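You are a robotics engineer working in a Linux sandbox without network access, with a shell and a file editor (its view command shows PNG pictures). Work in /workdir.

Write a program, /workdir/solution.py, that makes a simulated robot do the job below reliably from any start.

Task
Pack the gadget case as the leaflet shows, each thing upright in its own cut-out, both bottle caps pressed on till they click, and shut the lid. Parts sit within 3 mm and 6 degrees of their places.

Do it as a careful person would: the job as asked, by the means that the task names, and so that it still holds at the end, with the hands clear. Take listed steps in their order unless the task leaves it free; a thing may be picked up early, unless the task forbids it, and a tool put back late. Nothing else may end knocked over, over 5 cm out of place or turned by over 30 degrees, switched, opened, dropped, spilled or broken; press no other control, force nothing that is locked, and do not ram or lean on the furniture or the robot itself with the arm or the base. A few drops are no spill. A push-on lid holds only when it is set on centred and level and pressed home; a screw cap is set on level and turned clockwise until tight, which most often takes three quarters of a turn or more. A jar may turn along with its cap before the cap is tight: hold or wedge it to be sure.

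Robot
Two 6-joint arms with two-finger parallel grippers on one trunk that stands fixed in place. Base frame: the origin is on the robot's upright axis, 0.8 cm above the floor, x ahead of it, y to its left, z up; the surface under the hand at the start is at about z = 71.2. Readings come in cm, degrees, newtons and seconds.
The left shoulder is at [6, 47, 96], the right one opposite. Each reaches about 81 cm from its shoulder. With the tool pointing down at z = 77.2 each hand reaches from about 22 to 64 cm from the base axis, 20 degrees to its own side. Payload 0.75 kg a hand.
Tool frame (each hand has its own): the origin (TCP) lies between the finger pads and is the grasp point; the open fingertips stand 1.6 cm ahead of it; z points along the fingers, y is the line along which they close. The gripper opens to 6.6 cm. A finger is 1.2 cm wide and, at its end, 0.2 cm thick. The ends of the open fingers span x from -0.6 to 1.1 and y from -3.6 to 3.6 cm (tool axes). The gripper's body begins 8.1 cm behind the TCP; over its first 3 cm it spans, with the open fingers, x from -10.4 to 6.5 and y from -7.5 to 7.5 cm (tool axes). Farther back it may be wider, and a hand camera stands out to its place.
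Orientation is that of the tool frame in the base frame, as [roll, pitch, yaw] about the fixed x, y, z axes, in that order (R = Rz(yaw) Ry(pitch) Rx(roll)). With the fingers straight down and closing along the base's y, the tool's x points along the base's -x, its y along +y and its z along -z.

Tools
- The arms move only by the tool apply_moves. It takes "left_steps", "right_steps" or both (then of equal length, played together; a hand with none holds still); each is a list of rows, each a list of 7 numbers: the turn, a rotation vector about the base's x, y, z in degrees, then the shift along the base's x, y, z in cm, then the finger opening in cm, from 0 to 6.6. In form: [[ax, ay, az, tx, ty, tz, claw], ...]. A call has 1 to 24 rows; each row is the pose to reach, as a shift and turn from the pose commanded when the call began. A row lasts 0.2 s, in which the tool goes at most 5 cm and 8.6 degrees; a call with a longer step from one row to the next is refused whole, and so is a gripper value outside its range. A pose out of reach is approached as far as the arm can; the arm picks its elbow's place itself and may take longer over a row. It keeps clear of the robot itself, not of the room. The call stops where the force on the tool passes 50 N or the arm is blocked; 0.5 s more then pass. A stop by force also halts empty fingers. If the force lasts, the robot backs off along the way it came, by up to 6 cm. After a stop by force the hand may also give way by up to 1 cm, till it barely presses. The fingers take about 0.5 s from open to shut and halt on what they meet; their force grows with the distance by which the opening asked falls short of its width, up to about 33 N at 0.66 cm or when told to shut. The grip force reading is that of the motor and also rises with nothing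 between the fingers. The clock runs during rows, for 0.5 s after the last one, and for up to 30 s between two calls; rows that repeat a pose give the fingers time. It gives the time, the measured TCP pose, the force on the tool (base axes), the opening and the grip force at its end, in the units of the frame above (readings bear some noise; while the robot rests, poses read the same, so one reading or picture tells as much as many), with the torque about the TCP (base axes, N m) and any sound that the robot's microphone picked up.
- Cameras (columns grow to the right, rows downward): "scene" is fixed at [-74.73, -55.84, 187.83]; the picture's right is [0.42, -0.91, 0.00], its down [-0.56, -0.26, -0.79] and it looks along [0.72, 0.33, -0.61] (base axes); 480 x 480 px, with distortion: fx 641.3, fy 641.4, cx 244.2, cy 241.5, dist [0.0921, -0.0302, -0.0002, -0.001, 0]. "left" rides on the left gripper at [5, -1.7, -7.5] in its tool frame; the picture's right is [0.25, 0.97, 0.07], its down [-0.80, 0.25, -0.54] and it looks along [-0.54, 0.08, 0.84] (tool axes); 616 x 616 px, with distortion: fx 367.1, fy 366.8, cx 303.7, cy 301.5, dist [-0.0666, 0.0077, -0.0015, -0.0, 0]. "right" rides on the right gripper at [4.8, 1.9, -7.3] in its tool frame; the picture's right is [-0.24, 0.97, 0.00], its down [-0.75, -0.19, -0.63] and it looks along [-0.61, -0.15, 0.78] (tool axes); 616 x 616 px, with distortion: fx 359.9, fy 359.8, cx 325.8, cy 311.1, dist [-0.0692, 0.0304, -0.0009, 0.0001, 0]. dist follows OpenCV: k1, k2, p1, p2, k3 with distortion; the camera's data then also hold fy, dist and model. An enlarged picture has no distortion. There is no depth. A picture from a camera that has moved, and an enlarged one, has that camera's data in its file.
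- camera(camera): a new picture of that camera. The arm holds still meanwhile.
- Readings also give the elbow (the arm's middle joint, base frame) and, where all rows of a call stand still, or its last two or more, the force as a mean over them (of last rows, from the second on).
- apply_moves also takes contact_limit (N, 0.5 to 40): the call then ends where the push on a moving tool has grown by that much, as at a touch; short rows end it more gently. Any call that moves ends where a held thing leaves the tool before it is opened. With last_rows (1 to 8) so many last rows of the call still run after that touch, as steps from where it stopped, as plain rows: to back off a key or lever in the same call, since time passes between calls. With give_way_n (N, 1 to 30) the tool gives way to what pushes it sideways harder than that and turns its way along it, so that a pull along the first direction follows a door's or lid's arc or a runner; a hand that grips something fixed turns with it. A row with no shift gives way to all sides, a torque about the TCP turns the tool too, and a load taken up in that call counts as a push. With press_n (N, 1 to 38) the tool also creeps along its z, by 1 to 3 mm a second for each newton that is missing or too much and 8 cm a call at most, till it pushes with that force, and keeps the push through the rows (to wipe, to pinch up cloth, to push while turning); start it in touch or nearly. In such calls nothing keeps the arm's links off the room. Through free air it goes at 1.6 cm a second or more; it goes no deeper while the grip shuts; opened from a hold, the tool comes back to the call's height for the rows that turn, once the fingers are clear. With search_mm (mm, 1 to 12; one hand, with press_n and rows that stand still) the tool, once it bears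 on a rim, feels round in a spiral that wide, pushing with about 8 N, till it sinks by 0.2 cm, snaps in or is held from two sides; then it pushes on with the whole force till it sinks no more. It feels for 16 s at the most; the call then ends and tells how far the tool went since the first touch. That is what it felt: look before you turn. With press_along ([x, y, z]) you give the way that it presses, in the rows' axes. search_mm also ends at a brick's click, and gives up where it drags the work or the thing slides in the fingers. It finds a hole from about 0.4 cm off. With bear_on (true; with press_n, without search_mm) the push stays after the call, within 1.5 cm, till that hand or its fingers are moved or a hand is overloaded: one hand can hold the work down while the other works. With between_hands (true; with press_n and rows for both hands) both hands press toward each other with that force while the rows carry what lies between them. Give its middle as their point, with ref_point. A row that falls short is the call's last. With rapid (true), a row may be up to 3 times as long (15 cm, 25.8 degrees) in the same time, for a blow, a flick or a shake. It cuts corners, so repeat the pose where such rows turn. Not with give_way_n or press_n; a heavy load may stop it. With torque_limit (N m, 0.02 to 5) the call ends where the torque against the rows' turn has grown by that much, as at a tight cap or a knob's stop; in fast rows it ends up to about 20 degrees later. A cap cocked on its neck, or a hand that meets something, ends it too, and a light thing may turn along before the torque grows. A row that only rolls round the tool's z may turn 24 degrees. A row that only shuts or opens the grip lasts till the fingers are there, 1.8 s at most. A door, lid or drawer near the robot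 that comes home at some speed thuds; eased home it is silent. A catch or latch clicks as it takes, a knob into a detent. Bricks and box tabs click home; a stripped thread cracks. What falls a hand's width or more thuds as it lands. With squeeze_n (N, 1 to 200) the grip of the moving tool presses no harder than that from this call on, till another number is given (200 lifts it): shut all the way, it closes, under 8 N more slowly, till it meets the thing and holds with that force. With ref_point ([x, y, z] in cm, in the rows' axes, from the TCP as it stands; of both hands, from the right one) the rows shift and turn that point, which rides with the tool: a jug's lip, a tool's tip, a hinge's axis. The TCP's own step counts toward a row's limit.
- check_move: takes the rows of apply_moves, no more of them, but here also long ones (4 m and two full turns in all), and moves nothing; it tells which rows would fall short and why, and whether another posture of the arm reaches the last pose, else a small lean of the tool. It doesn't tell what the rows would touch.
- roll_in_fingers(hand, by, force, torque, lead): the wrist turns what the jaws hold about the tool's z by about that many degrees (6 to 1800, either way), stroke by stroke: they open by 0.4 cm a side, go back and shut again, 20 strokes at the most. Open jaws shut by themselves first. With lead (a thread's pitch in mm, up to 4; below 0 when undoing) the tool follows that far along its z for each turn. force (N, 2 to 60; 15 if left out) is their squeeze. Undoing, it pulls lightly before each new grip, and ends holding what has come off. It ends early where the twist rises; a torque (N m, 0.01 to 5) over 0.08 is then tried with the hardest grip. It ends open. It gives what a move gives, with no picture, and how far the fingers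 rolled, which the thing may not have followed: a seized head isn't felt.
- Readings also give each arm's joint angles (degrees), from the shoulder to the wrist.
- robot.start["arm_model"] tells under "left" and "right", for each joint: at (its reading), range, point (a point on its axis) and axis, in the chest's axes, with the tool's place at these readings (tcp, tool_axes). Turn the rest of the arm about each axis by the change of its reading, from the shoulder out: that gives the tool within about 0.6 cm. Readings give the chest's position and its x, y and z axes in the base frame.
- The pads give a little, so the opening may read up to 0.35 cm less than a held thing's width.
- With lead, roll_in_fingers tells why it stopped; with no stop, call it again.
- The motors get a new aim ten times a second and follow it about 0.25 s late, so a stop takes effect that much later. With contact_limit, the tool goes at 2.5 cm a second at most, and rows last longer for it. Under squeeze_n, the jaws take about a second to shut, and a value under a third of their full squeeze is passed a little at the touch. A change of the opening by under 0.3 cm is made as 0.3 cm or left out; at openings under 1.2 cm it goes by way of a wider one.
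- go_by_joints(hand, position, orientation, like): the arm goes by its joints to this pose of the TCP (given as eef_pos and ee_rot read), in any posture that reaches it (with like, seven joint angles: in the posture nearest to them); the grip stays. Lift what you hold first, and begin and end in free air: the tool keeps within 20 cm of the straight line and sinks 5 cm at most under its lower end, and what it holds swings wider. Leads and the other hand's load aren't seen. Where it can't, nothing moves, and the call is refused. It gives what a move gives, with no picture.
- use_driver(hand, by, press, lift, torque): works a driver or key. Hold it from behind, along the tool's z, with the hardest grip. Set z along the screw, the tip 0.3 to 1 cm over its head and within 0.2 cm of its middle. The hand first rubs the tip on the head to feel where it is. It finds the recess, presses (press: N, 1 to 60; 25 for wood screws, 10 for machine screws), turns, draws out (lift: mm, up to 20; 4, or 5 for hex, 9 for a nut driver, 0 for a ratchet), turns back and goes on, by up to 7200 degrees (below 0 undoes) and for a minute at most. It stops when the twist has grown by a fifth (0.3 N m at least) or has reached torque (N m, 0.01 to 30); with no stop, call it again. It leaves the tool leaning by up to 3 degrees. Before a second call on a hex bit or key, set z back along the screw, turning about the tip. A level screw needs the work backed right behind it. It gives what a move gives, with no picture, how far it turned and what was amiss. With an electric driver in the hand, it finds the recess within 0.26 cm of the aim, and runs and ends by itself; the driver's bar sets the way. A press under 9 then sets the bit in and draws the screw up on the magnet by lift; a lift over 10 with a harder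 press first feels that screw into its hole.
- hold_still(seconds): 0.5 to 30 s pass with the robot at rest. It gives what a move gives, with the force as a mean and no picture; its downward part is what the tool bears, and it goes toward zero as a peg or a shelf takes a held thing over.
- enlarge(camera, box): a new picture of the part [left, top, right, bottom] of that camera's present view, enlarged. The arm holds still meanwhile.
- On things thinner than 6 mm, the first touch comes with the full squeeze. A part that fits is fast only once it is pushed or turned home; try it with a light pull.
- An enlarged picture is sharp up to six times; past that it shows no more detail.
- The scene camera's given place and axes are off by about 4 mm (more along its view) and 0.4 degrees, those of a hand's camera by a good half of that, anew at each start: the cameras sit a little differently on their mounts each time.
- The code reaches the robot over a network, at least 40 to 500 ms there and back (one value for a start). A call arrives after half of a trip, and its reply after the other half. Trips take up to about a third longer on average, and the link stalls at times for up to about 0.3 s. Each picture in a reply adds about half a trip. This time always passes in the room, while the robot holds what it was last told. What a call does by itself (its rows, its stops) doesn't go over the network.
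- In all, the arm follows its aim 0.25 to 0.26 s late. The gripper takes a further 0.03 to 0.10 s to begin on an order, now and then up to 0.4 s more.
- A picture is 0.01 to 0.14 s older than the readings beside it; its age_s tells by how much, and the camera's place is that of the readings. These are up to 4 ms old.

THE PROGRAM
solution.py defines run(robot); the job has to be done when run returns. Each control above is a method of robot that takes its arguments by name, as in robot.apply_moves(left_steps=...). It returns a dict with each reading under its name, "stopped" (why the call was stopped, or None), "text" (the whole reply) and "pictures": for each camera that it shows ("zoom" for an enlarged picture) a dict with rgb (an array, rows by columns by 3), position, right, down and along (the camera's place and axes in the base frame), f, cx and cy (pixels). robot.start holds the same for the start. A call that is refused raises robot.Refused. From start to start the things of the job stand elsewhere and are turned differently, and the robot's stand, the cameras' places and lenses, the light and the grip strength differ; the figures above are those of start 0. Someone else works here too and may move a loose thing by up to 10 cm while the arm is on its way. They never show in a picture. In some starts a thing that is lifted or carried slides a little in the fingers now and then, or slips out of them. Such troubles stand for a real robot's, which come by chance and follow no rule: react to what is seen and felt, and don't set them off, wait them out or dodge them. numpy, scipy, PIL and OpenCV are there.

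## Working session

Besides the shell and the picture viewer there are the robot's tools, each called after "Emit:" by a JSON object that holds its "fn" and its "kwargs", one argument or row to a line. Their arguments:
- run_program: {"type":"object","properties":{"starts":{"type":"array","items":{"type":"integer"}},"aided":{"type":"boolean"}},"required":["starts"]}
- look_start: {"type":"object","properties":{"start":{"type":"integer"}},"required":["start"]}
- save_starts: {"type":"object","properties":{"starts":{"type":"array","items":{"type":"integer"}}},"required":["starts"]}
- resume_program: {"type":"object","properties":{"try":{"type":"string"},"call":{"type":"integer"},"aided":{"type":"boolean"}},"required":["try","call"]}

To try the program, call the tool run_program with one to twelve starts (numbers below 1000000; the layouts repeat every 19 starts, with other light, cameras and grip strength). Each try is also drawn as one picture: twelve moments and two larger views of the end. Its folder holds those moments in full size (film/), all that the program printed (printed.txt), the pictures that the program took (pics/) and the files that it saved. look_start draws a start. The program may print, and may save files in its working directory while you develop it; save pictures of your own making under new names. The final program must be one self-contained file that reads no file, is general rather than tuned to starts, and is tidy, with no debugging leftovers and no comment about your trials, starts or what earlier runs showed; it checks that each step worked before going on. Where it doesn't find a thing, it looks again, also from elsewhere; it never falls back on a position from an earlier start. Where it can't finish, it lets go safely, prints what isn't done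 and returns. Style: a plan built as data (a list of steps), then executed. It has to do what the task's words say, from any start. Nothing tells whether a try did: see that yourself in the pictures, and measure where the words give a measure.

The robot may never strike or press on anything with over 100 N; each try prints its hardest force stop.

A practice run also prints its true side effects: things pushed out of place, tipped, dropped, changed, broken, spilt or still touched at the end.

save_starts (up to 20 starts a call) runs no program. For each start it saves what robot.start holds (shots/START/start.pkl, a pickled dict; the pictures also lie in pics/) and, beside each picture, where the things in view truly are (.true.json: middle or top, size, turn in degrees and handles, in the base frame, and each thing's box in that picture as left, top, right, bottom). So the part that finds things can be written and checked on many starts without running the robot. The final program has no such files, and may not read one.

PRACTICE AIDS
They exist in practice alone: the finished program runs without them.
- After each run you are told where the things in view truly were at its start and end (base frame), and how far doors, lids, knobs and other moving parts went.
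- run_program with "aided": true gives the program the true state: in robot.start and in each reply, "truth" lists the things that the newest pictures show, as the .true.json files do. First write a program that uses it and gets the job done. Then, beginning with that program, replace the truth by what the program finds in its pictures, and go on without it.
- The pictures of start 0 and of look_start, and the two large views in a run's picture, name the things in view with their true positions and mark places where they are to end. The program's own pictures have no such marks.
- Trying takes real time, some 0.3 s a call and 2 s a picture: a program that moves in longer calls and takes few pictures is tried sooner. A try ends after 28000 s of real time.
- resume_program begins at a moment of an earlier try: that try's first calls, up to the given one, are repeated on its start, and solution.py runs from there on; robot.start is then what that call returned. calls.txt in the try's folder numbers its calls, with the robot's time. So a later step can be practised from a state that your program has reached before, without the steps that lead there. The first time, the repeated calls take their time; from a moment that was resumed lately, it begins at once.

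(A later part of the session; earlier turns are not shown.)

```bash
cd /workdir && ./build.sh && cat src/a_geometry.py src/b_bodies.py
```

```text
2258 lines
"""Packs the gadget case as its leaflet shows and shuts the lid.

Things are found by fitting the outlines of their shapes to the hand cameras' pictures.
Sightings of the case also calibrate the arms. Units are cm, degrees and newtons; a twist
is a small motion (shift, rotation vector in radians).
"""
import math
from collections import namedtuple
from contextlib import suppress
from functools import cache
from itertools import product

import cv2
import numpy as np
from numpy.linalg import inv, norm
from scipy.spatial.transform import Rotation


class Trouble(Exception):
    """A step has not worked."""


# ---------------------------------------------------------------- geometry

def pose(x=0., y=0., z=0., yaw=0., pitch=0., roll=0.):
    """The rigid transform with this shift and the turn Rz(yaw) Ry(pitch) Rx(roll)."""
    (ca, sa), (cb, sb), (cc, sc) = ((math.cos(a), math.sin(a))
                                    for a in map(math.radians, (yaw, pitch, roll)))
    return np.array([[ca * cb, ca * sb * sc - sa * cc, ca * sb * cc + sa * sc, x],
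                     [sa * cb, sa * sb * sc + ca * cc, sa * sb * cc - ca * sc, y],
                     [-sb, cb * sc, cb * cc, z],
                     [0, 0, 0, 1]])


def moved(frame, points):
    return points @ frame[:3, :3].T + frame[:3, 3]


def raised(frame, height):
    return pose(z=height) @ frame


def backed(tool, way):
    """A tool's pose drawn back as near straight up as the plane between its fingers allows."""
    up = np.array([0, 0, 1]) - tool[2, 1] * tool[:3, 1]
    return pose(*way * up / up[2]) @ tool


def twist(motion):
    """The transform of a twist, or the transforms of a stack of them."""
    motion = np.array(motion, float)
    frame = np.tile(np.eye(4), motion.shape[:-1] + (1, 1))
    frame[..., :3, :3] = Rotation.from_rotvec(motion[..., 3:]).as_matrix()
    frame[..., :3, 3] = motion[..., :3]
    return frame


def untwist(frame):
    return np.r_[frame[:3, 3], Rotation.from_matrix(frame[:3, :3]).as_rotvec()]


def adjoint(frame):
    """Takes twists that are given in a frame to that frame's parent."""
    turn, shift = frame[:3, :3], frame[:3, 3]
    return np.block([[turn, np.cross(shift, turn.T).T], [np.zeros((3, 3)), turn]])


def spread(frame, shift, turn, axes=None):
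    """Covariance of a pose that is off by so many cm and degrees (by default in room axes)."""
    axes = pose(*frame[:3, 3]) if axes is None else axes
    sigma = np.r_[np.ones(3) * shift, np.radians(np.ones(3) * turn)]
    root = adjoint(inv(frame) @ axes) * sigma
    return root @ root.T


def heading(frame):
    return math.degrees(math.atan2(-frame[0, 1], frame[1, 1]))


def lean(frame):
    return math.degrees(math.acos(np.clip(frame[2, 2], -1, 1)))


def ring(size, radius, z, at=(0, 0), inset=0.):
    """A level rectangle with round corners, counter-clockwise."""
    half = np.maximum(np.array(size[:2]) / 2 - inset, 0.01)
    radius = np.clip(radius - inset, 0.01, half.min())
    arc = np.linspace(0, math.pi / 2, 7 if radius > 0.45 else 3)
    angle = np.concatenate([arc + k * math.pi / 2 for k in range(4)])
    corner = np.repeat([(1, 1), (-1, 1), (-1, -1), (1, -1)], len(arc), 0) * (half - radius)
    flat = corner + radius * np.c_[np.cos(angle), np.sin(angle)] + at
    return np.c_[flat, np.full(len(flat), z)]


def along(loop, spacing):
    """Evenly spaced points on a closed line, and the line's direction at each."""
    step = np.roll(loop, -1, 0) - loop
    length = norm(step, axis=1) + 1e-9
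    end = np.cumsum(length)
    count = max(8, int(end[-1] / spacing))
    way = (np.arange(count) + 0.5) * end[-1] / count
    k = np.searchsorted(end, way)
    direction = step[k] / length[k, None]
    return loop[k] + direction * (way - end[k] + length[k])[:, None], direction


FACET_AXES = np.array([pose(yaw=yaw, pitch=pitch)[:3, :3] for yaw, pitch in
                       [(0, 0), (0, 180), *product(np.arange(0, 360, 22.5), (45, 90, 135))]])
FACETS = FACET_AXES[:, :, 2].T.copy()
# The turns that lay a box on each of its faces, the upright one first.
FACES = [pose(), pose(pitch=90), pose(pitch=-90), pose(roll=90), pose(roll=-90), pose(pitch=180)]


class Solid:
    """A convex piece of a body. Going into it counts in full, or less if it is only supposed."""

    certainty = 1.

    def __init__(self, points):
        self.points = np.array(points, float)
        self.support = (self.points @ FACETS).max(0)

    def silhouette(self, eye):
        rays = (self.points - eye) @ FACET_AXES[np.argmax(eye @ FACETS - self.support)]
        flat = rays[:, :2] / np.maximum(-rays[:, 2:], 1e-3)
        return self.points[cv2.convexHull(flat.astype(np.float32), returnPoints=False)[:, 0]]

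    def hides(self, eye, points, margin):
        """Which of the points are behind or inside the solid, grown by the margin."""
        rate = (eye - points) @ FACETS + 1e-9
        cut = (self.support + margin - points @ FACETS) / rate
        return np.where(rate < 0, cut, 0).max(1) < np.where(rate > 0, cut, 1).min(1)


def prism(size, radius, profile, at=(0, 0)):
    """A solid made of rings; the profile lists each ring's (inset, height)."""
    return Solid(np.concatenate([ring(size, radius, z, at, inset) for inset, z in profile]))


def block(size, low, high, at=(0, 0), radius=0.):
    return prism(size, radius, [(0, low), (0, high)], at)


def pebble(size, low, high, radius, at=(0, 0)):
    """A box with all its edges rounded."""
    arc = [(radius * (1 - math.cos(a)), radius * (1 - math.sin(a)))
           for a in np.linspace(0, math.pi / 2, 5)]
    return prism(size, radius, [(i, z) for i, d in arc for z in (low + d, high - d)], at)


def drum(width, low, high, bevel=(0, 0)):
    """A cylinder whose top edge is bevelled by (inset, height)."""
    return prism((width, width), width / 2, [(0, low), (0, high - bevel[1]), (bevel[0], high)])
# ---------------------------------------------------------------- the things' shapes

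# side: +1 where the outside of the line is the lighter, -1 where it is the darker, else 0.
# owners: solids that cannot hide the line. through: openings that the sight must pass.
Line = namedtuple("Line", "loop side weight owners through", defaults=(0, 1., (), ()))
Edges = namedtuple("Edges", "points directions side weight")
# What tells which way round a thing is: light (+1) or dark (-1) ink on its top,
# else on its front at z, or on its foot where z is 0.
Mark = namedtuple("Mark", "text ink x height width z", defaults=(None,))
LABEL_EDGE = "the lower edge of a white label on blue"


class Stop(namedtuple("Stop", "holder local depth")):
    """A place to set something down, in a holder's unscaled frame or the room's, and its depth."""

    @property
    def pose(self):
        if self.holder is None:
            return self.local
        return self.holder.pose @ pose(*self.local[:3, 3] * (Body.scale - 1)) @ self.local


class Body:
    """A rigid shape with its origin in the middle of its foot. All share one scale."""

    scale = 0.96
    spacing = 0.35
    cut_outs, is_soft = (), False
    # One that has fallen may lie any way up. One that was dropped is yet to be taken up again.
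    has_fallen = was_dropped = False
    # The turns that leave the outline about as it is, what speaks for each, and the one believed.
    alike, votes, choice = FACES[:1], 0, 0

    def __init__(self, name, solids, creases=()):
        self.name, self.solids, self.creases = name, solids, creases
        self.points = np.concatenate([solid.points for solid in solids])
        self.size = np.ptp(self.points, axis=0)
        self.parent = self.local = self.last_place = self.seat = None
        self.contents, self.has_clicked = [], False

    @property
    def pose(self):
        if self.is_packed:
            return self.seat.pose
        return self.local if self.parent is None else self.parent.pose @ self.local

    def put(self, frame, parent=None):
        """Notes where the body is (None: unknown) and what it rides on."""
        if self.local is not None:
            self.last_place = self.pose
        self.parent = parent
        self.local = frame if parent is None else inv(parent.pose) @ frame

    @property
    def is_packed(self):
        return self.seat is not None and self.local is self.seat.local

    @property
    def is_stuck(self):
        """Whether it stands part of the way down into its seat."""
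        x, y, z = (inv(self.seat.pose) @ self.pose)[:3, 3]
        return not (self.is_held or self.was_dropped) and math.hypot(x, y) < 0.3 and 0 < z < self.seat.depth - 0.4

    @property
    def is_unread(self):
        """Whether its mark has yet to show which way round it is."""
        return self.mark and len(self.same) == 1 and np.ptp(self.votes) < 0.1

    @property
    def is_held(self):
        return isinstance(self.parent, Arm)

    def belongs(self, holder, place, depth):
        self.seat = Stop(holder, pose(*place), depth)
        holder.contents.append(self)

    def note_seat(self):
        """Counts the body as packed if it has sunk into its seat all round, the right way round."""
        if self.seat.holder.local is not None and not self.was_dropped:
            off = inv(self.seat.pose) @ self.pose
            foot = moved(off, ring(self.size, 0, 0))[:, 2]
            askew = min(abs((heading(off) - yaw + 180) % 360 - 180) for yaw in self.same)
            if (norm(off[:2, 3]) < 0.45 and max(askew, lean(off)) < 10
                    and max(abs(foot) if self.is_soft else foot) < 0.45):
                self.parent, self.local = self.seat.holder, self.seat.local

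    def family(self):
        """The body and all that is packed in it."""
        return [self] + [kin for thing in self.contents if thing.is_packed for kin in thing.family()]

    @property
    def middle(self):
        return self.at(self.size * (0, 0, 0.5))

    def sized(self, frame):
        return frame * (self.scale, self.scale, self.scale, 1)

    def at(self, points):
        """Where points of the unscaled shape are in the room."""
        return moved(self.sized(self.pose), points)

    def ways_round(self, frame):
        """The poses that give about the same outline as this one."""
        middle = pose(z=self.size[2] * self.scale / 2)
        return np.array([frame @ middle @ inv(self.alike[self.choice]) @ turn @ inv(middle)
                         for turn in self.alike if self.has_fallen or turn[2, 2] > 0.5])

    def lines(self, eye):
        return ([Line(solid.silhouette(eye), owners=[solid]) for solid in self.solids]
                + [Line(loop, weight=0.3) for loop in self.creases])

    def edges(self, frame, eye, others=()):
        """Points on the lines that show from the eye when the body stands at the frame."""
        own_eye = moved(inv(self.sized(frame)), eye)
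        lines = self.lines(own_eye)
        samples = [along(line.loop, self.spacing) for line in lines]
        points, directions = (np.concatenate(column) for column in zip(*samples))
        source = np.repeat(range(len(lines)), [len(p) for p, _ in samples])
        shown = np.ones(len(points), bool)
        for k, line in enumerate(lines):
            for opening in line.through:
                shown[source == k] &= opening.hides(own_eye, 2 * samples[k][0] - own_eye, 0.005)
        for solid in self.solids:
            owned = np.array([solid in line.owners for line in lines])[source]
            shown &= owned | ~solid.hides(own_eye, points, -0.04)
        for other in others:
            back = inv(other.sized(other.pose))
            for solid in other.solids:
                there = moved(back @ self.sized(frame), points[shown])
                shown[shown] = ~solid.hides(moved(back, eye), there, 0.03)
        side, weight = np.array([(line.side, line.weight) for line in lines])[source[shown]].T
        return Edges(points[shown] * self.scale, directions[shown], side, weight)


class Thing(Body):
    """Something to pack. Its axes are those of the case when it is packed.

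    same: the turns about its upright axis that make no difference.
    faces: the turns in which it can be set down."""

    def __init__(self, name, colour, solids, crease=None, mark=None, same=(0,)):
        super().__init__(name, solids, [] if crease is None else [crease])
        self.colour, self.mark, self.same, self.is_round = colour, mark, same, len(same) > 4
        self.handle = max(solids, key=lambda solid: np.ptp(solid.points[:, 0]))
        self.faces = FACES[:2 if self.is_round else 5]
        turns = [FACES[0], FACES[5]] if self.is_round else [
            pose(yaw=yaw) @ face for face in FACES for yaw in range(0, 360, 90)]
        self.alike = [turn for turn in turns if abs(abs(moved(turn, self.size)) - self.size).max() < 0.25]


def box_thing(name, colour, size, radius, *more, **details):
    crease = ring(size, radius, size[2] - 0.22 * radius, inset=0.22 * radius)
    return Thing(name, colour, [pebble(size, 0, size[2], radius), *more], crease, **details)


def round_thing(name, colour, top, *solids, mark=None):
    crease = ring((top[0], top[0]), top[0], top[1])
    return Thing(name, colour, list(solids), crease, mark, range(0, 360, 15))


class CutOut:
    """A light-floored hole with a bevelled mouth in a slab of dark foam."""

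    def __init__(self, thing, foam, x, y, floor):
        self.thing, self.foam, self.place = thing, foam, np.array([x, y, floor])
        self.top = foam.points[:, 2].max()
        radius, play = (thing.size[0] / 2, 0.055) if thing.is_round else (-1, 0.07)
        self.rings = [ring(thing.size, radius, z, (x, y), -wider) for z, wider in
                      ((floor, play), (self.top - 0.27, play), (self.top, play + 0.18))]
        self.openings = [Solid(loop) for loop in self.rings]

    def lines(self):
        light = [Line(loop, -1, 1., [self.foam], self.openings[:k] + self.openings[k + 1:])
                 for k, loop in enumerate(self.rings)]
        return light + [Line(self.rings[1], 0, 0.15, [self.foam], self.openings[2:]),
                        Line(self.rings[2], 0, 0.15, [self.foam])]


class Holder(Body):
    """A dark body with cut-outs: the case or its insert."""

    spacing = 0.45
    colour, mark, same, is_round = None, None, (0,), False

    def __init__(self, name, hull, solids, creases, cut_outs, handle=None):
        super().__init__(name, solids, creases)
        self.hull, self.cut_outs, self.handle, self.is_soft = hull, cut_outs, handle, bool(handle)
        for cut_out in cut_outs:
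            cut_out.thing.belongs(self, cut_out.place, cut_out.top - cut_out.place[2])

    def lines(self, eye):
        lines = [Line(self.hull.silhouette(eye), int(self.parent is None), 0.6, self.solids)]
        lines += [Line(loop, weight=0.2) for loop in self.creases]
        if self.handle:
            lines.append(Line(self.handle.silhouette(eye), owners=[self.handle]))
        for cut_out in self.cut_outs:
            if not cut_out.thing.is_packed:
                lines += cut_out.lines()
        return lines

    def edges(self, frame, eye, others=()):
        """Its own edges and those of all that is packed in it."""
        family = self.family()
        if len(family) == 1:
            edges = super().edges(frame, eye, others)
            if not self.is_held:
                return edges
            # A grip on the tab squashes all of the foam along the line between the pads.
            true = abs(edges.directions @ self.local[1, :3]) > 0.95
            return Edges(*(column[true] for column in edges))
        eye, parts = moved(self.pose @ inv(frame), eye), []
        for body in family:
            rest = [other for other in dict.fromkeys((*family, *others)) if other is not body]
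            edges, inside = Body.edges(body, body.pose, eye, rest), inv(self.pose) @ body.pose
            parts.append((moved(inside, edges.points), edges.directions @ inside[:3, :3].T,
                          edges.side, edges.weight * (1 if body is self else 0.4)))
        return Edges(*map(np.concatenate, zip(*parts)))


class Lid(Body):
    """The case's lid, its origin on the hinge. It has a light lining and a pull tab."""

    spacing = 0.6
    HINGE = np.array([9.76, 0, 5.03])

    def __init__(self):
        size, at = (19.2, 26.8), (-9.6, 0)
        self.hull = prism(size, 0.82, [(0.3, 0), (0, 0.3), (0, 3.55), (0.25, 3.8)], at)
        self.tab = block((1.3, 4.9), 0.3, 0.9, (-19.8, 0))
        walls = [block((0.34, 26), 0.1, 3.5, (x, 0)) for x in (-0.2, -19)]
        walls += [block((18.4, 0.34), 0.1, 3.5, (-9.6, y)) for y in (-13.2, 13.2)]
        super().__init__("lid", [self.tab, block((18.7, 26.3), 3.5, 3.8, at)] + walls)
        self.lining, self.mouth = ring((16.87, 24.49), 0, 3.46, at), ring(size, 0.82, 0, at, 0.25)
        self.angle = None

    def lines(self, eye):
        return [Line(self.hull.silhouette(eye), 1, 0.5, self.solids[1:]),
                Line(self.tab.silhouette(eye), 0, 1., [self.tab]),
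                Line(self.lining[::-1], -1, 1., self.solids if eye[2] < 0 else (), [Solid(self.mouth)])]

    def opened(self, case_pose, angle):
        return case_pose @ pose(*self.HINGE * self.scale, pitch=angle)

    def turn_to(self, case, angle):
        self.angle = angle
        self.put(self.opened(case.pose, angle), case)


class Shell(Body):
    """The dark outline that the case has together with its lid at an angle."""

    spacing, colour = 0.6, None

    def __init__(self, case, lid, angle):
        super().__init__("shell", [case.hull])
        self.parts = [(case.hull, np.eye(4)), (lid.hull, inv(pose(*lid.HINGE, pitch=angle)))]

    def edges(self, frame, eye, others=()):
        eye, outlines = moved(inv(self.sized(frame)), eye), []
        for (hull, into_hull), (other, into_other) in (self.parts, self.parts[::-1]):
            points, directions = along(moved(inv(into_hull), hull.silhouette(moved(into_hull, eye))), self.spacing)
            outer = ~other.hides(moved(into_other, eye), moved(into_other, 3 * points - 2 * eye), 0)
            outlines.append((points[outer] * self.scale, directions[outer], *np.ones((2, outer.sum()))))
        return Edges(*map(np.concatenate, zip(*outlines)))


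class Tray(Body):
    """A tray, with a fence beyond its outer side that stands for the room's other things."""

    scale = 1.
    FLOOR, RIM = 0.27, 0.9

    def __init__(self, frame, length, width, side):
        rims = [block((0.3, width), 0, self.RIM, (x * length / 2, 0)) for x in (-1, 1)]
        rims += [block((length, 0.3), 0, self.RIM, (0, y * width / 2)) for y in (-1, 1)]
        fence = block((40, 10), 0, 18, (8, side * (width / 2 + 10.5)))
        fence.certainty = 0.05
        super().__init__("tray", [block((length, width), 0, self.FLOOR), *rims, fence])
        self.put(frame)


def make_things():
    dome = prism((8.4, 5.2), 2.03, [(0, 0), (0, 1.88), (0.3, 2.3), (1.2, 2.67), (2.2, 2.8)])
    mouse = Thing("mouse", (142, 140, 145), [dome], mark=Mark("|", -1, 1.82, 1.4, 0.45))
    # On end it tends to roll onto its back; set down leaning, it tips onto its foot.
    mouse.faces = FACES[:3] + [pose(pitch=60), pose(pitch=-60)]
    bore = Mark(".", -1, 0, 1.26, 1.26, 0)
    things = [
        box_thing("battery bank", (47, 138, 144), (8.4, 4.2, 2.4), 0.5,
                  mark=Mark("5000", 1, 1.23, 1.13, 3.2)),
        box_thing("folding charger", (220, 217, 220), (5.8, 3.6, 2.6), 0.4,
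                  mark=Mark("30 W", -1, 0.9, 0.85, 2.7)),
        box_thing("fast charger", (190, 155, 52), (4.2, 2.8, 2.6), 0.43,
                  mark=Mark("20 W", -1, 0.63, 0.68, 2.15)),
        mouse,
        round_thing("cologne", (140, 90, 43), (3, 4.97),
                    drum(3, 0, 5.28, (0.27, 0.3)), drum(1.2, 5.28, 6.5, (0.17, 0.35))),
        round_thing("lip balm", (182, 130, 142), (1.9, 6.5), drum(1.9, 0, 6.6, (0.05, 0.05)),
                    mark=Mark("_", -1, 0, 0.07, 0.8, 4.62)),
        box_thing("adaptor", (69, 143, 79), (3.2, 3.2, 5.2), 0.31,
                  mark=Mark("* *", -1, 0, 0.8, 2), same=(0, 180)),
        round_thing("flashlight", (141, 50, 45), (2.23, 6.8),
                    drum(2.4, 0, 5.28), drum(2.7, 5.28, 6.8), mark=Mark(".", 1, 0, 2.23, 2.23)),
        box_thing("mist bottle", (66, 74, 125), (2.2, 3.6, 4.97), 0.3,
                  drum(1.2, 4.97, 6.2, (0.17, 0.35)), mark=Mark(LABEL_EDGE, 1, 0, 1.6, 1.4, 2.73)),
        box_thing("earbud case", (132, 101, 168), (5.8, 4.4, 2.4), 0.93,
                  mark=Mark("_", -1, 1.2, 0.1, 2.4)),
        box_thing("card reader", (208, 208, 206), (5.6, 2.2, 2), 0.2,
                  mark=Mark("CARD", -1, 0.13, 0.48, 1.68)),
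        round_thing("cable reel", (221, 212, 190), (4.4, 1.97),
                    drum(4.4, 0, 2.1, (0.13, 0.13)), drum(1.77, 2.1, 2.25),
                    mark=Mark(".", -1, 0, 1.77, 1.77)),
        box_thing("mint tin", (137, 85, 64), (5, 3, 2), 0.42,
                  mark=Mark("MINTS", 1, 0.73, 0.65, 2.35)),
        round_thing("gold cap", (155, 118, 46), (1.92, 1.7), drum(2.2, 0, 1.7, (0.14, 0.14)), mark=bore),
        round_thing("blue cap", (50, 67, 132), (1.62, 1.7), drum(1.9, 0, 1.7, (0.14, 0.14)), mark=bore)]
    return {thing.name: thing for thing in things}


def make_case(things):
    size = (19.2, 26.8)
    front, back = block((10.1, 26.1), 0, 1.58, (-4.2, 0)), block((8.1, 26.1), 0, 2.77, (5.2, 0))
    divider = block((0.36, 26), 0, 4.51, (0.98, 0))
    walls = [block((0.34, 25.6), 0, 4.85, (x, 0)) for x in (-9.39, 9.39)]
    walls += [block((18, 0.34), 0, 4.85, (0, y)) for y in (-13.19, 13.19)]
    posts = [block((1.1, 1.1), 0, 3.72, at) for at in product((-8.65, 0.15), (-12.5, 12.5))]
    rows = [(front, -4.19, {"battery bank": 8.85, "folding charger": 2.91,
                            "fast charger": -2.33, "mouse": -8.37}),
            (back, 5.21, {"cologne": 9.99, "lip balm": 5.085, "adaptor": 0.285,
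                          "flashlight": -4.89, "mist bottle": -9.81})]
    cut_outs = [CutOut(things[name], foam, x, y, 0.4)
                for foam, x, row in rows for name, y in row.items()]
    creases = [ring((0.36, 26), 0, 4.51, (0.98, 0)), ring(size, 0.82, 4.92, inset=0.32)]
    hull = prism(size, 0.82, [(0, 0.13), (0, 4.56), (0.3, 4.9)])
    return Holder("case", hull, [front, back, divider] + walls + posts, creases, cut_outs)


def make_insert(things):
    foam = block((9.82, 25.83), 0.3, 1.1)
    tab = pebble((5, 1), 1, 4, 0.35, (0, 0.08))
    row = {"earbud case": 9.23, "card reader": 3.96, "cable reel": -4.6, "mint tin": -10.18}
    cut_outs = [CutOut(things[name], foam, 0, y, 0.3) for name, y in row.items()]
    return Holder("insert", foam, [foam, tab], [], cut_outs, tab)


class Fingers(Body):
    """The two fingers in the tool's frame: their tips, then their roots."""

    scale, spacing = 1., 0.15
    TIP, PAD, HALF_END = np.array([(0.36, 0, 1.55), (0.33, 0, 0.95), (0.48, 0.16, 0)])
    # Cross-sections: z, the span in x, the span outward from the opening.
    TIPS = [(1.55, (-0.12, 0.84), (0, 0.16)), (-3, (-1.72, 1.78), (0.43, 2.09))]
    ROOTS = [(-2.2, (-1.6, 1.9), (0.25, 1.85)), (-4, (-2.2, 3.3), (0.4, 2.5)),
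             (-5.8, (-2.6, 3.1), (0.55, 2.7)), (-8, (-1.8, 2), (0.7, 2.6))]

    def __init__(self, opening):
        super().__init__("fingers", [
            Solid([(x, side * (opening / 2 + y), z) for z, xs, ys in part for x in xs for y in ys])
            for part in (self.TIPS, self.ROOTS) for side in (1, -1)])

    def lines(self, eye):
        return [Line(tip.silhouette(eye), 1, 1., self.solids) for tip in self.solids[:2]]

    def edges(self, frame, eye, others=()):
        edges = super().edges(frame, eye, others)
        return Edges(*(column[edges.points[:, 2] > -0.9] for column in edges))
```

```bash
cd /workdir && cat src/h_job.py src/z_run.py
```

```text
# ---------------------------------------------------------------- handling the things

FIRMEST = 43
LID_DRAWN = 70


class Packer:
    """Carries out the steps of the plan."""

    def __init__(self, robot):
        self.scene, self.moved_aside = Scene(robot), set()

    def look_round(self):
        scene = self.scene
        for arm in scene.arms:
            arm.take_aim(max(2, 100 - arm.reading[2, 3]))
        for arm in scene.arms:
            arm.swing(scene.home(arm))
        scene.survey()

    def perch(self, arm, tool, claw=0.):
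        """Goes to above a pose of the tool, just over the tops of the things, and looks."""
        rise = max(3, self.scene.bed + TALLEST + ROOM - arm.lowest(tool))
        self.scene.travel(arm, arm.solve(raised(tool, rise)), claw)
        return arm.look()

    def pick_up(self, thing, grasp):
        scene, arm = self.scene, grasp.arm
        opening = min(WIDE_OPEN, grasp.width + 1.08 * grasp.play)
        planned = thing.pose @ grasp.tool

        def goal_in(view):
            if not scene.shows(view, thing):
                thing.put(None)
                raise Trouble(f"the {thing.name} is not where it was")
            if thing.is_packed or norm(untwist(inv(planned) @ thing.pose @ grasp.tool)[3:]) > 0.3:
                raise Trouble(f"the {thing.name} lies another way than it seemed")
            return thing.pose @ grasp.tool

        goal = goal_in(self.perch(arm, planned, opening))
        hover = thing.at(thing.handle.points)[:, 2].max() + 0.9 - arm.lowest(goal)
        arm.glide(backed(goal, hover))
        goal = goal_in(arm.look())
        arm.glide(backed(goal, hover - 0.3), goal, speed=4)
        arm.shut(7 if thing.is_soft else 200)
        if not 0.8 * grasp.width - 0.35 < arm.opening < grasp.width + 0.2 + 0.1 * scene.whim:
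            arm.open(opening)
            raise Trouble(f"the fingers did not close on the {thing.name}")
        pads = pose(*Fingers.PAD)
        miss = untwist(inv(arm.pose @ pads) @ goal @ pads) * (1, 0, 1, 0, 1, 0)
        arm.load, arm.hold, thing.was_dropped = thing, pads @ twist(miss) @ inv(grasp.tool @ pads), False
        thing.put(arm.pose @ arm.hold, arm)
        try:
            scene.rise(arm)
        except Trouble:
            if arm.load and norm((arm.pose - goal)[:3, 3]) < 2:
                arm.release(arm.pose @ arm.hold)
            raise

    def set_down(self, thing, stop):
        scene, arm = self.scene, thing.parent
        is_seat, hover = stop.depth > 0.5, stop.depth * Body.scale + 1
        # The insert comes down nearer to the divider than to the front wall, which is the higher.
        back = 0.25 * (is_seat and thing.is_soft)

        def goal(x=0., y=0., z=0.):
            return pose(*scene.case.pose[:3, :3] @ (x, y, z)) @ stop.pose @ inv(thing.local)

        def take_in(view):
            is_seen = scene.shows_load(view)
            if stop.holder:
                scene.check_case(view)
            return is_seen

        def stir(radius):
            turn = np.linspace(0, 4 * math.pi, 23)
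            circles = radius * np.sqrt(np.sin(turn / 4)) * np.exp(1j * turn) + np.linspace(back, 0, 23)
            arm.follow(arm.path([goal(at.real, at.imag, -0.1) for at in circles]), arm.push)

        is_seen = take_in(self.perch(arm, goal()))
        arm.glide(goal(z=hover), speed=5)
        if not (take_in(arm.look()) or is_seen or scene.whim > 1):
            raise Trouble(f"the {thing.name} is not seen in the fingers")
        arm.heard_click = False
        arm.glide(goal(back, z=hover - 0.4), goal(back, z=-0.1), speed=2.5,
                  push=2 if is_seat and not thing.is_soft else 0.7)
        if is_seat and (thing.is_soft or (thing.pose - stop.pose)[2, 3] > 0.35):
            stir(0.5 if thing.is_soft else 0.25)
        high = (thing.pose - stop.pose)[2, 3]
        if high > max(0.5, stop.depth - 1.1) and not arm.heard_click:
            arm.glide(goal(z=hover))
            if thing.has_fallen:
                thing.votes[thing.choice] -= 0.15
            raise Trouble(f"the {thing.name} stays {high:.1f} cm too high")
        arm.release(stop.pose, stop.holder)
        self.inspect(arm, thing, is_seat)

    def inspect(self, arm, thing, is_seat=True):
        """Draws the hand back from a thing, and sees where it is and whether that is its seat."""
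        scene = self.scene
        thing.has_clicked |= arm.heard_click and is_seat
        arm.glide(raised(arm.pose, max(4, scene.bed + TALLEST + ROOM - arm.lowest(arm.pose))), speed=6)
        if thing.has_clicked:
            thing.parent, thing.local = thing.seat.holder, thing.seat.local
            return
        view = arm.look()
        if thing.parent:
            scene.check_case(view)
        expected = thing.pose
        if not scene.shows(view, thing) or is_seat and not thing.is_packed:
            thing.put(expected)
            scene.examine(thing)

    def touch(self, body, point):
        """Sets shut fingers lightly on a point of a body; gives the arm and its tool's pose there."""
        scene = self.scene
        arm, turn = best_touch(scene, [body.at(point)])
        arm.heard_click = False
        view = self.perch(arm, pose(*body.at(point)) @ turn)
        if body.parent:
            scene.check_case(view)
        tool = pose(*body.at(point)) @ turn
        arm.glide(raised(tool, 0.8))
        arm.glide(raised(tool, -0.1), speed=2, push=2)
        return arm, tool

    def nudge(self, thing):
        """Drags a thing a little towards open ground, with the fingertips on its top."""
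        scene, solid, frame = self.scene, thing.solids[0], thing.pose
        relief, middle = Relief(scene, thing), thing.size * (0, 0, 0.5)
        rise = ((solid.support - middle @ FACETS) / np.maximum(frame[2, :3] @ FACETS, 1e-3)).min()
        ways = [pose(yaw=yaw)[:3, 0] for yaw in scene.random.uniform(0, 360, 10)]
        way = min(ways, key=lambda way: relief.resting_heights(frame, frame[:3, 3] + np.outer((1, 2, 3), way)).sum())
        arm, tool = self.touch(thing, middle + rise * frame[2, :3])
        arm.glide(raised(tool, -0.1), pose(*2 * way) @ raised(tool, -0.1), speed=2, push=4)
        thing.put(pose(*way) @ frame)
        thing.put(None)

    def press(self, body, point, firmest):
        """Presses on a point of a body, ever harder, till something clicks."""
        arm, tool = self.touch(body, point)
        for push in range(6, firmest + 6, 4):
            if arm.heard_click or arm.force[2] > firmest or (tool - arm.pose)[2, 3] > 2.5:
                break
            arm.bear_down(push)
        arm.follow([arm.q] * 6, 2)
        return arm

    def carry(self, thing, aside=False):
        """Makes the next move on a thing's way to its seat, or aside; tells whether there is one."""
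        move = best_way(self.scene, thing, aside)[1]
        if move:
            (self.set_down if thing.is_held else self.pick_up)(thing, move)
        return bool(move)

    def make_room(self, thing):
        """Takes up the nearest other thing that stands close by, else shifts a fallen thing itself."""
        def distance(other):
            return norm(skin(other, other.pose)[:, None, :2] - skin(thing, thing.pose)[:, :2], axis=2).min()

        for other in sorted(self.scene.loose(thing, *self.moved_aside), key=lambda o: distance(o) - o.size[2] / 2):
            if distance(other) < 7 and self.carry(other, aside=True):
                self.moved_aside.add(other)
                return
        if thing.has_fallen and self.scene.whim > 0.5:
            self.nudge(thing)
        raise Trouble(f"no arm can take the {thing.name} to its place")

    def advance(self, thing):
        """Takes a thing one move nearer to its seat, once all the others are in order."""
        scene = self.scene
        held = next((arm.load for arm in scene.arms if arm.load), None)
        missing = [other for other in (thing, *scene.things.values()) if other.local is None]
        if held:
            if not (held is thing and self.carry(thing) or self.carry(held, aside=True)):
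                raise Trouble(f"there is no place for the {held.name}")
        elif missing:
            scene.search(missing[0])
        elif thing.is_unread:
            scene.examine(thing)
        elif thing.is_stuck and scene.random.random() < 0.7:
            self.inspect(self.press(thing, thing.size * (0, 0, 1), 12), thing)
        elif not (any(scene.is_in_case(other) and self.carry(other, aside=True) for other in scene.loose(thing))
                  or self.carry(thing)):
            thing.was_dropped = False
            thing.note_seat()
            if not thing.is_packed:
                self.make_room(thing)

    def persist(self, act, is_done):
        """Acts till the work is done, in a new way after each trouble."""
        scene, reason = self.scene, "it does not stay so"
        scene.whim, self.moved_aside = 0., set()
        for _ in range(40):
            if not is_done() and scene.whim < WILDEST:
                try:
                    act()
                except Trouble as trouble:
                    print(f"Trying again because {trouble}.")
                    scene.whim, reason = scene.whim + 0.25, trouble
        scene.whim = 0.
        if not is_done():
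            raise Trouble(reason)

    def pack(self, *names):
        """Packs things in this order, but those last that need a relay or are hemmed in."""
        things = [self.scene.things[name] for name in names]
        while rest := [thing for thing in things if not thing.is_packed]:
            cost = cache(lambda thing: 0 if thing.local is None else best_way(self.scene, thing)[0])
            thing = next((thing for limit in (RELAY_COST + 1, np.inf) for thing in rest
                          if len(rest) > 1 and cost(thing) < limit), rest[0])
            self.persist(lambda: self.advance(thing), lambda: thing.is_packed)

    def press_home(self, name):
        cap = self.scene.things[name]

        def act():
            if cap.is_packed:
                self.inspect(self.press(cap, cap.size * (0, 0, 1), FIRMEST), cap)
                if not cap.has_clicked:
                    raise Trouble(f"the {cap.name} does not click")
            else:
                self.advance(cap)

        self.persist(act, lambda: cap.is_packed and cap.has_clicked)

    def pull_lid(self):
        """Pinches a side wall of the open lid and draws it forward."""
        scene, lid = self.scene, self.scene.lid

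        def tool(arm, angle, back=0.):
            point = moved(lid.sized(lid.opened(scene.case.pose, angle)), np.array([-13.5, 13.2 * arm.side, 1]))
            return pose(*point, heading(scene.case.pose), -82) @ FINGERS_DOWN @ pose(*-Fingers.PAD - (0, 0, back))

        angles = lid.angle + (LID_DRAWN - lid.angle) * eased(20)
        arm = max(scene.arms, key=lambda arm: 20 * scene.whim * scene.random.random()
                  + min(leeway(arm.solve(tool(arm, angle))) for angle in angles))
        scene.travel(arm, arm.solve(tool(arm, lid.angle, 5)), 2.5)
        fit = scene.sight(lid, arm.look(), lid.pose, 0.3, 1)
        if fit.match < SURE or abs(untwist(inv(lid.pose) @ fit.pose)[1]) > 0.7:
            raise Trouble("the lid is not where it was")
        arm.glide(tool(arm, lid.angle), speed=4)
        arm.shut(7)
        arm.follow(arm.path([tool(arm, angle) for angle in angles]))
        arm.open(2)
        arm.glide(tool(arm, LID_DRAWN, 12), speed=5)
        lid.turn_to(scene.case, LID_DRAWN)

    def lower_lid(self):
        """Eases the half shut lid down with the fingertips on its top."""
        scene, lid = self.scene, self.scene.lid
        spot = np.array([-17.6, math.copysign(7, scene.case.pose[1, 3]), 3.8])
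        points = [moved(lid.sized(lid.opened(scene.case.pose, angle)), spot)
                  for angle in np.linspace(max(lid.angle, LID_DRAWN) + 4, 2, 22)]
        arm, turn = best_touch(scene, points)
        scene.travel(arm, arm.solve(raised(pose(*points[0]), 3) @ turn), 0.)
        arm.glide(pose(*points[0]) @ turn)
        arm.heard_click = False
        arm.follow(arm.path([pose(*point) @ turn for point in points]))
        arm.glide(raised(arm.pose, 4))
        lid.has_clicked |= arm.heard_click

    def shut_lid(self):
        scene, lid = self.scene, self.scene.lid

        def act():
            arm = scene.arms[int(scene.case.pose[1, 3] < 0)]
            scene.check_lid(arm)
            if lid.angle > LID_DRAWN + 15:
                self.pull_lid()
            elif lid.angle > 6:
                self.lower_lid()
            elif not lid.has_clicked:
                arm = self.press(lid, np.array([-17.8, arm.side, 3.8]), FIRMEST)
                arm.glide(raised(arm.pose, 4))
                lid.has_clicked = arm.heard_click
                if not lid.has_clicked:
                    raise Trouble("the lid does not click")
                scene.check_lid(arm)

        self.persist(act, lambda: lid.has_clicked and lid.angle <= 6)

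    def stand_clear(self):
        for arm in self.scene.arms:
            self.scene.travel(arm, self.scene.home(arm), arm.claw)

    def let_go(self):
        """Sets down what is held, on a tray or else where the hand is, and stands clear."""
        scene = self.scene
        for arm in scene.arms:
            with suppress(Trouble):
                self.persist(lambda: self.carry(arm.load, aside=True), lambda: not arm.load)
            with suppress(Trouble):
                if arm.load:
                    frame = arm.load.pose
                    rest = Relief(scene, arm.load).resting_heights(frame, frame[None, :3, 3])[0]
                    arm.glide(raised(arm.pose, rest - frame[2, 3]), speed=3, push=1)
                    arm.release(arm.load.pose)
        self.persist(self.stand_clear, lambda: all(abs(arm.q - scene.home(arm)).max() < 5 for arm in scene.arms))
# ---------------------------------------------------------------- the plan

PLAN = [
    (Packer.look_round,),
    (Packer.pack, "battery bank", "mouse", "folding charger", "fast charger"),
    (Packer.pack, "mist bottle", "adaptor", "cologne", "flashlight", "lip balm"),
    (Packer.pack, "blue cap"),
    (Packer.press_home, "blue cap"),
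    (Packer.pack, "gold cap"),
    (Packer.press_home, "gold cap"),
    (Packer.pack, "insert"),
    (Packer.pack, "earbud case", "mint tin", "card reader", "cable reel"),
    (Packer.shut_lid,),
    (Packer.stand_clear,),
]


def run(robot):
    packer = Packer(robot)
    for done, (action, *names) in enumerate(PLAN):
        try:
            action(packer, *names)
        except (Trouble, robot.Refused) as trouble:
            print(f"Stopped because {trouble}. Not done:")
            for action, *names in PLAN[done:]:
                print(" ", action.__name__.replace("_", " "), ", ".join(names))
            with suppress(Trouble, robot.Refused):
                packer.let_go()
            return
    print("The case is packed and shut.")
```

```bash
cd /workdir; cat verify.py; cat proof.py
```

```text
# verify.py 025 : last true offset of each thing from its seat (aided runs)
import sys
from dev import *
for r in sorted(sum((glob.glob('runs/'+a.replace('_','_start')+('' if '_' in a else '_*')) for a in sys.argv[1:]),[])):
    L,_=pickle.load(open(r+'/log.pkl','rb'));th=make_things();case=make_case(th);ins=th['insert']=make_insert(th);ins.belongs(case,(-4.2,0,3.72),1);th['gold cap'].belongs(th['cologne'],(0,0,5.28),1);th['blue cap'].belongs(th['mist bottle'],(0,0,4.97),1)
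    def seat(t): return np.zeros(3) if t is case else seat(t.seat.holder)+t.seat.local[:3,3]
    last={};C=None;sounds=[]
    for n,(_,_,R) in enumerate(L):
        if not isinstance(R,dict): continue
        if R.get('heard'): sounds.append('%d:%s'%(n,R['heard']))
        T={TN.get(t['name'],t['name']):t for t in R.get('truth') or []};C=T.get('case',C)
        for k,t in T.items():
            if k in th and C and 'case' in T:
                s=C['size'][0]/26.8;d=moved(inv(tpose(C)),np.r_[t['centre'][:2],t['foot_top_z'][0]])-s*seat(th[k])
                last[k]=(d,min(abs((t['yaw']-C['yaw']-y+180)%360-180) for y in th[k].same)*(not th[k].is_round),t['tilt'],n)
    bad=[f'{k} {d.round(1)} yaw {y} tilt {tl} @{n}' for k,(d,y,tl,n) in last.items() if norm(d[:2])>.3 or abs(d[2])>.25 or y>4 or tl>3]+[k+' unseen' for k in th if k not in last]
    print(r[5:],'t %.0f'%max(R.get('t',0) for _,_,R in L if isinstance(R,dict)),bad or 'all seated',' '.join(sounds))
# proof.py RUN n:x,y,z,yaw ... : top views of the case from the run's own pictures (lower layer, full, shut)
import sys,glob,json,cv2,numpy as np
from solution import pose,moved,inv,norm
def shot(p,C,z):
    J=json.load(open(p[:-3]+'json'));K=np.array([[J['f'],0,J['cx']],[0,J.get('fy',J['f']),J['cy']],[0,0,1]])
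    cam=np.eye(4);cam[:3]=np.c_[J['right'],J['down'],J['along'],J['position']]
    X,Y=np.meshgrid(np.linspace(13,-12,200),np.linspace(16,-16,256),indexing='ij')
    r=moved(inv(cam)@C,np.dstack([X,Y,0*X+z]));u=(r/np.maximum(r[...,2:],.1))@K.T
    im=cv2.undistort(cv2.imread(p),K,np.array(J.get('dist',[0.]*5)))
    return cv2.remap(im,np.float32(u[...,:2]),None,cv2.INTER_LINEAR),norm(cam[:3,3]-C[:3,3])
cols=[]
for a in sys.argv[2:]:
    n,v=a.split(':');x,y,z,yaw=map(float,v.split(','));C=pose(x,y,z-2.4,yaw+90)
    P=sorted((p for p in glob.glob(f'runs/{sys.argv[1]}_start{n}/pics/*.png') if 'left' in p or 'right' in p),key=lambda p:int(p.split('/')[-1].split('_')[0]))
    def good(im):
        h=cv2.cvtColor(im[95:175],cv2.COLOR_BGR2HSV).astype(int)
        teal=((abs(h[:,35:85,0]-90)<16)&(h[:,35:85,1]>80)&(h[:,35:85,2]>50)).sum()
        gold=((abs(h[20:,125:170,0]-23)<9)&(h[20:,125:170,1]>70)&(h[20:,125:170,2]>90)).sum()
        return min(teal/1500,1)*min(gold/450,1,900/(gold+1))*(h[20:65,95:118,2]>110).mean()*(h[15:65,178:205,2]>90).mean()
    ims=[shot(p,C,3)[0] for p in P[:-12]];low=ims[np.argmax([good(im)*(1+.5*k/len(ims)) for k,im in enumerate(ims)])]
    full=next(im for im,d in (shot(p,C,5.5) for p in P[-13:]) if d>38)
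    col=np.vstack([low if low is not None else 0*full,full,shot(P[-2],C,8.5)[0][30:190]])
    cols.append(cv2.putText(np.uint8(255*(col/255.)**.8),n,(3,18),0,.6,(0,255,255),2))
cv2.imwrite('tmp/a.png',np.hstack(cols))
```

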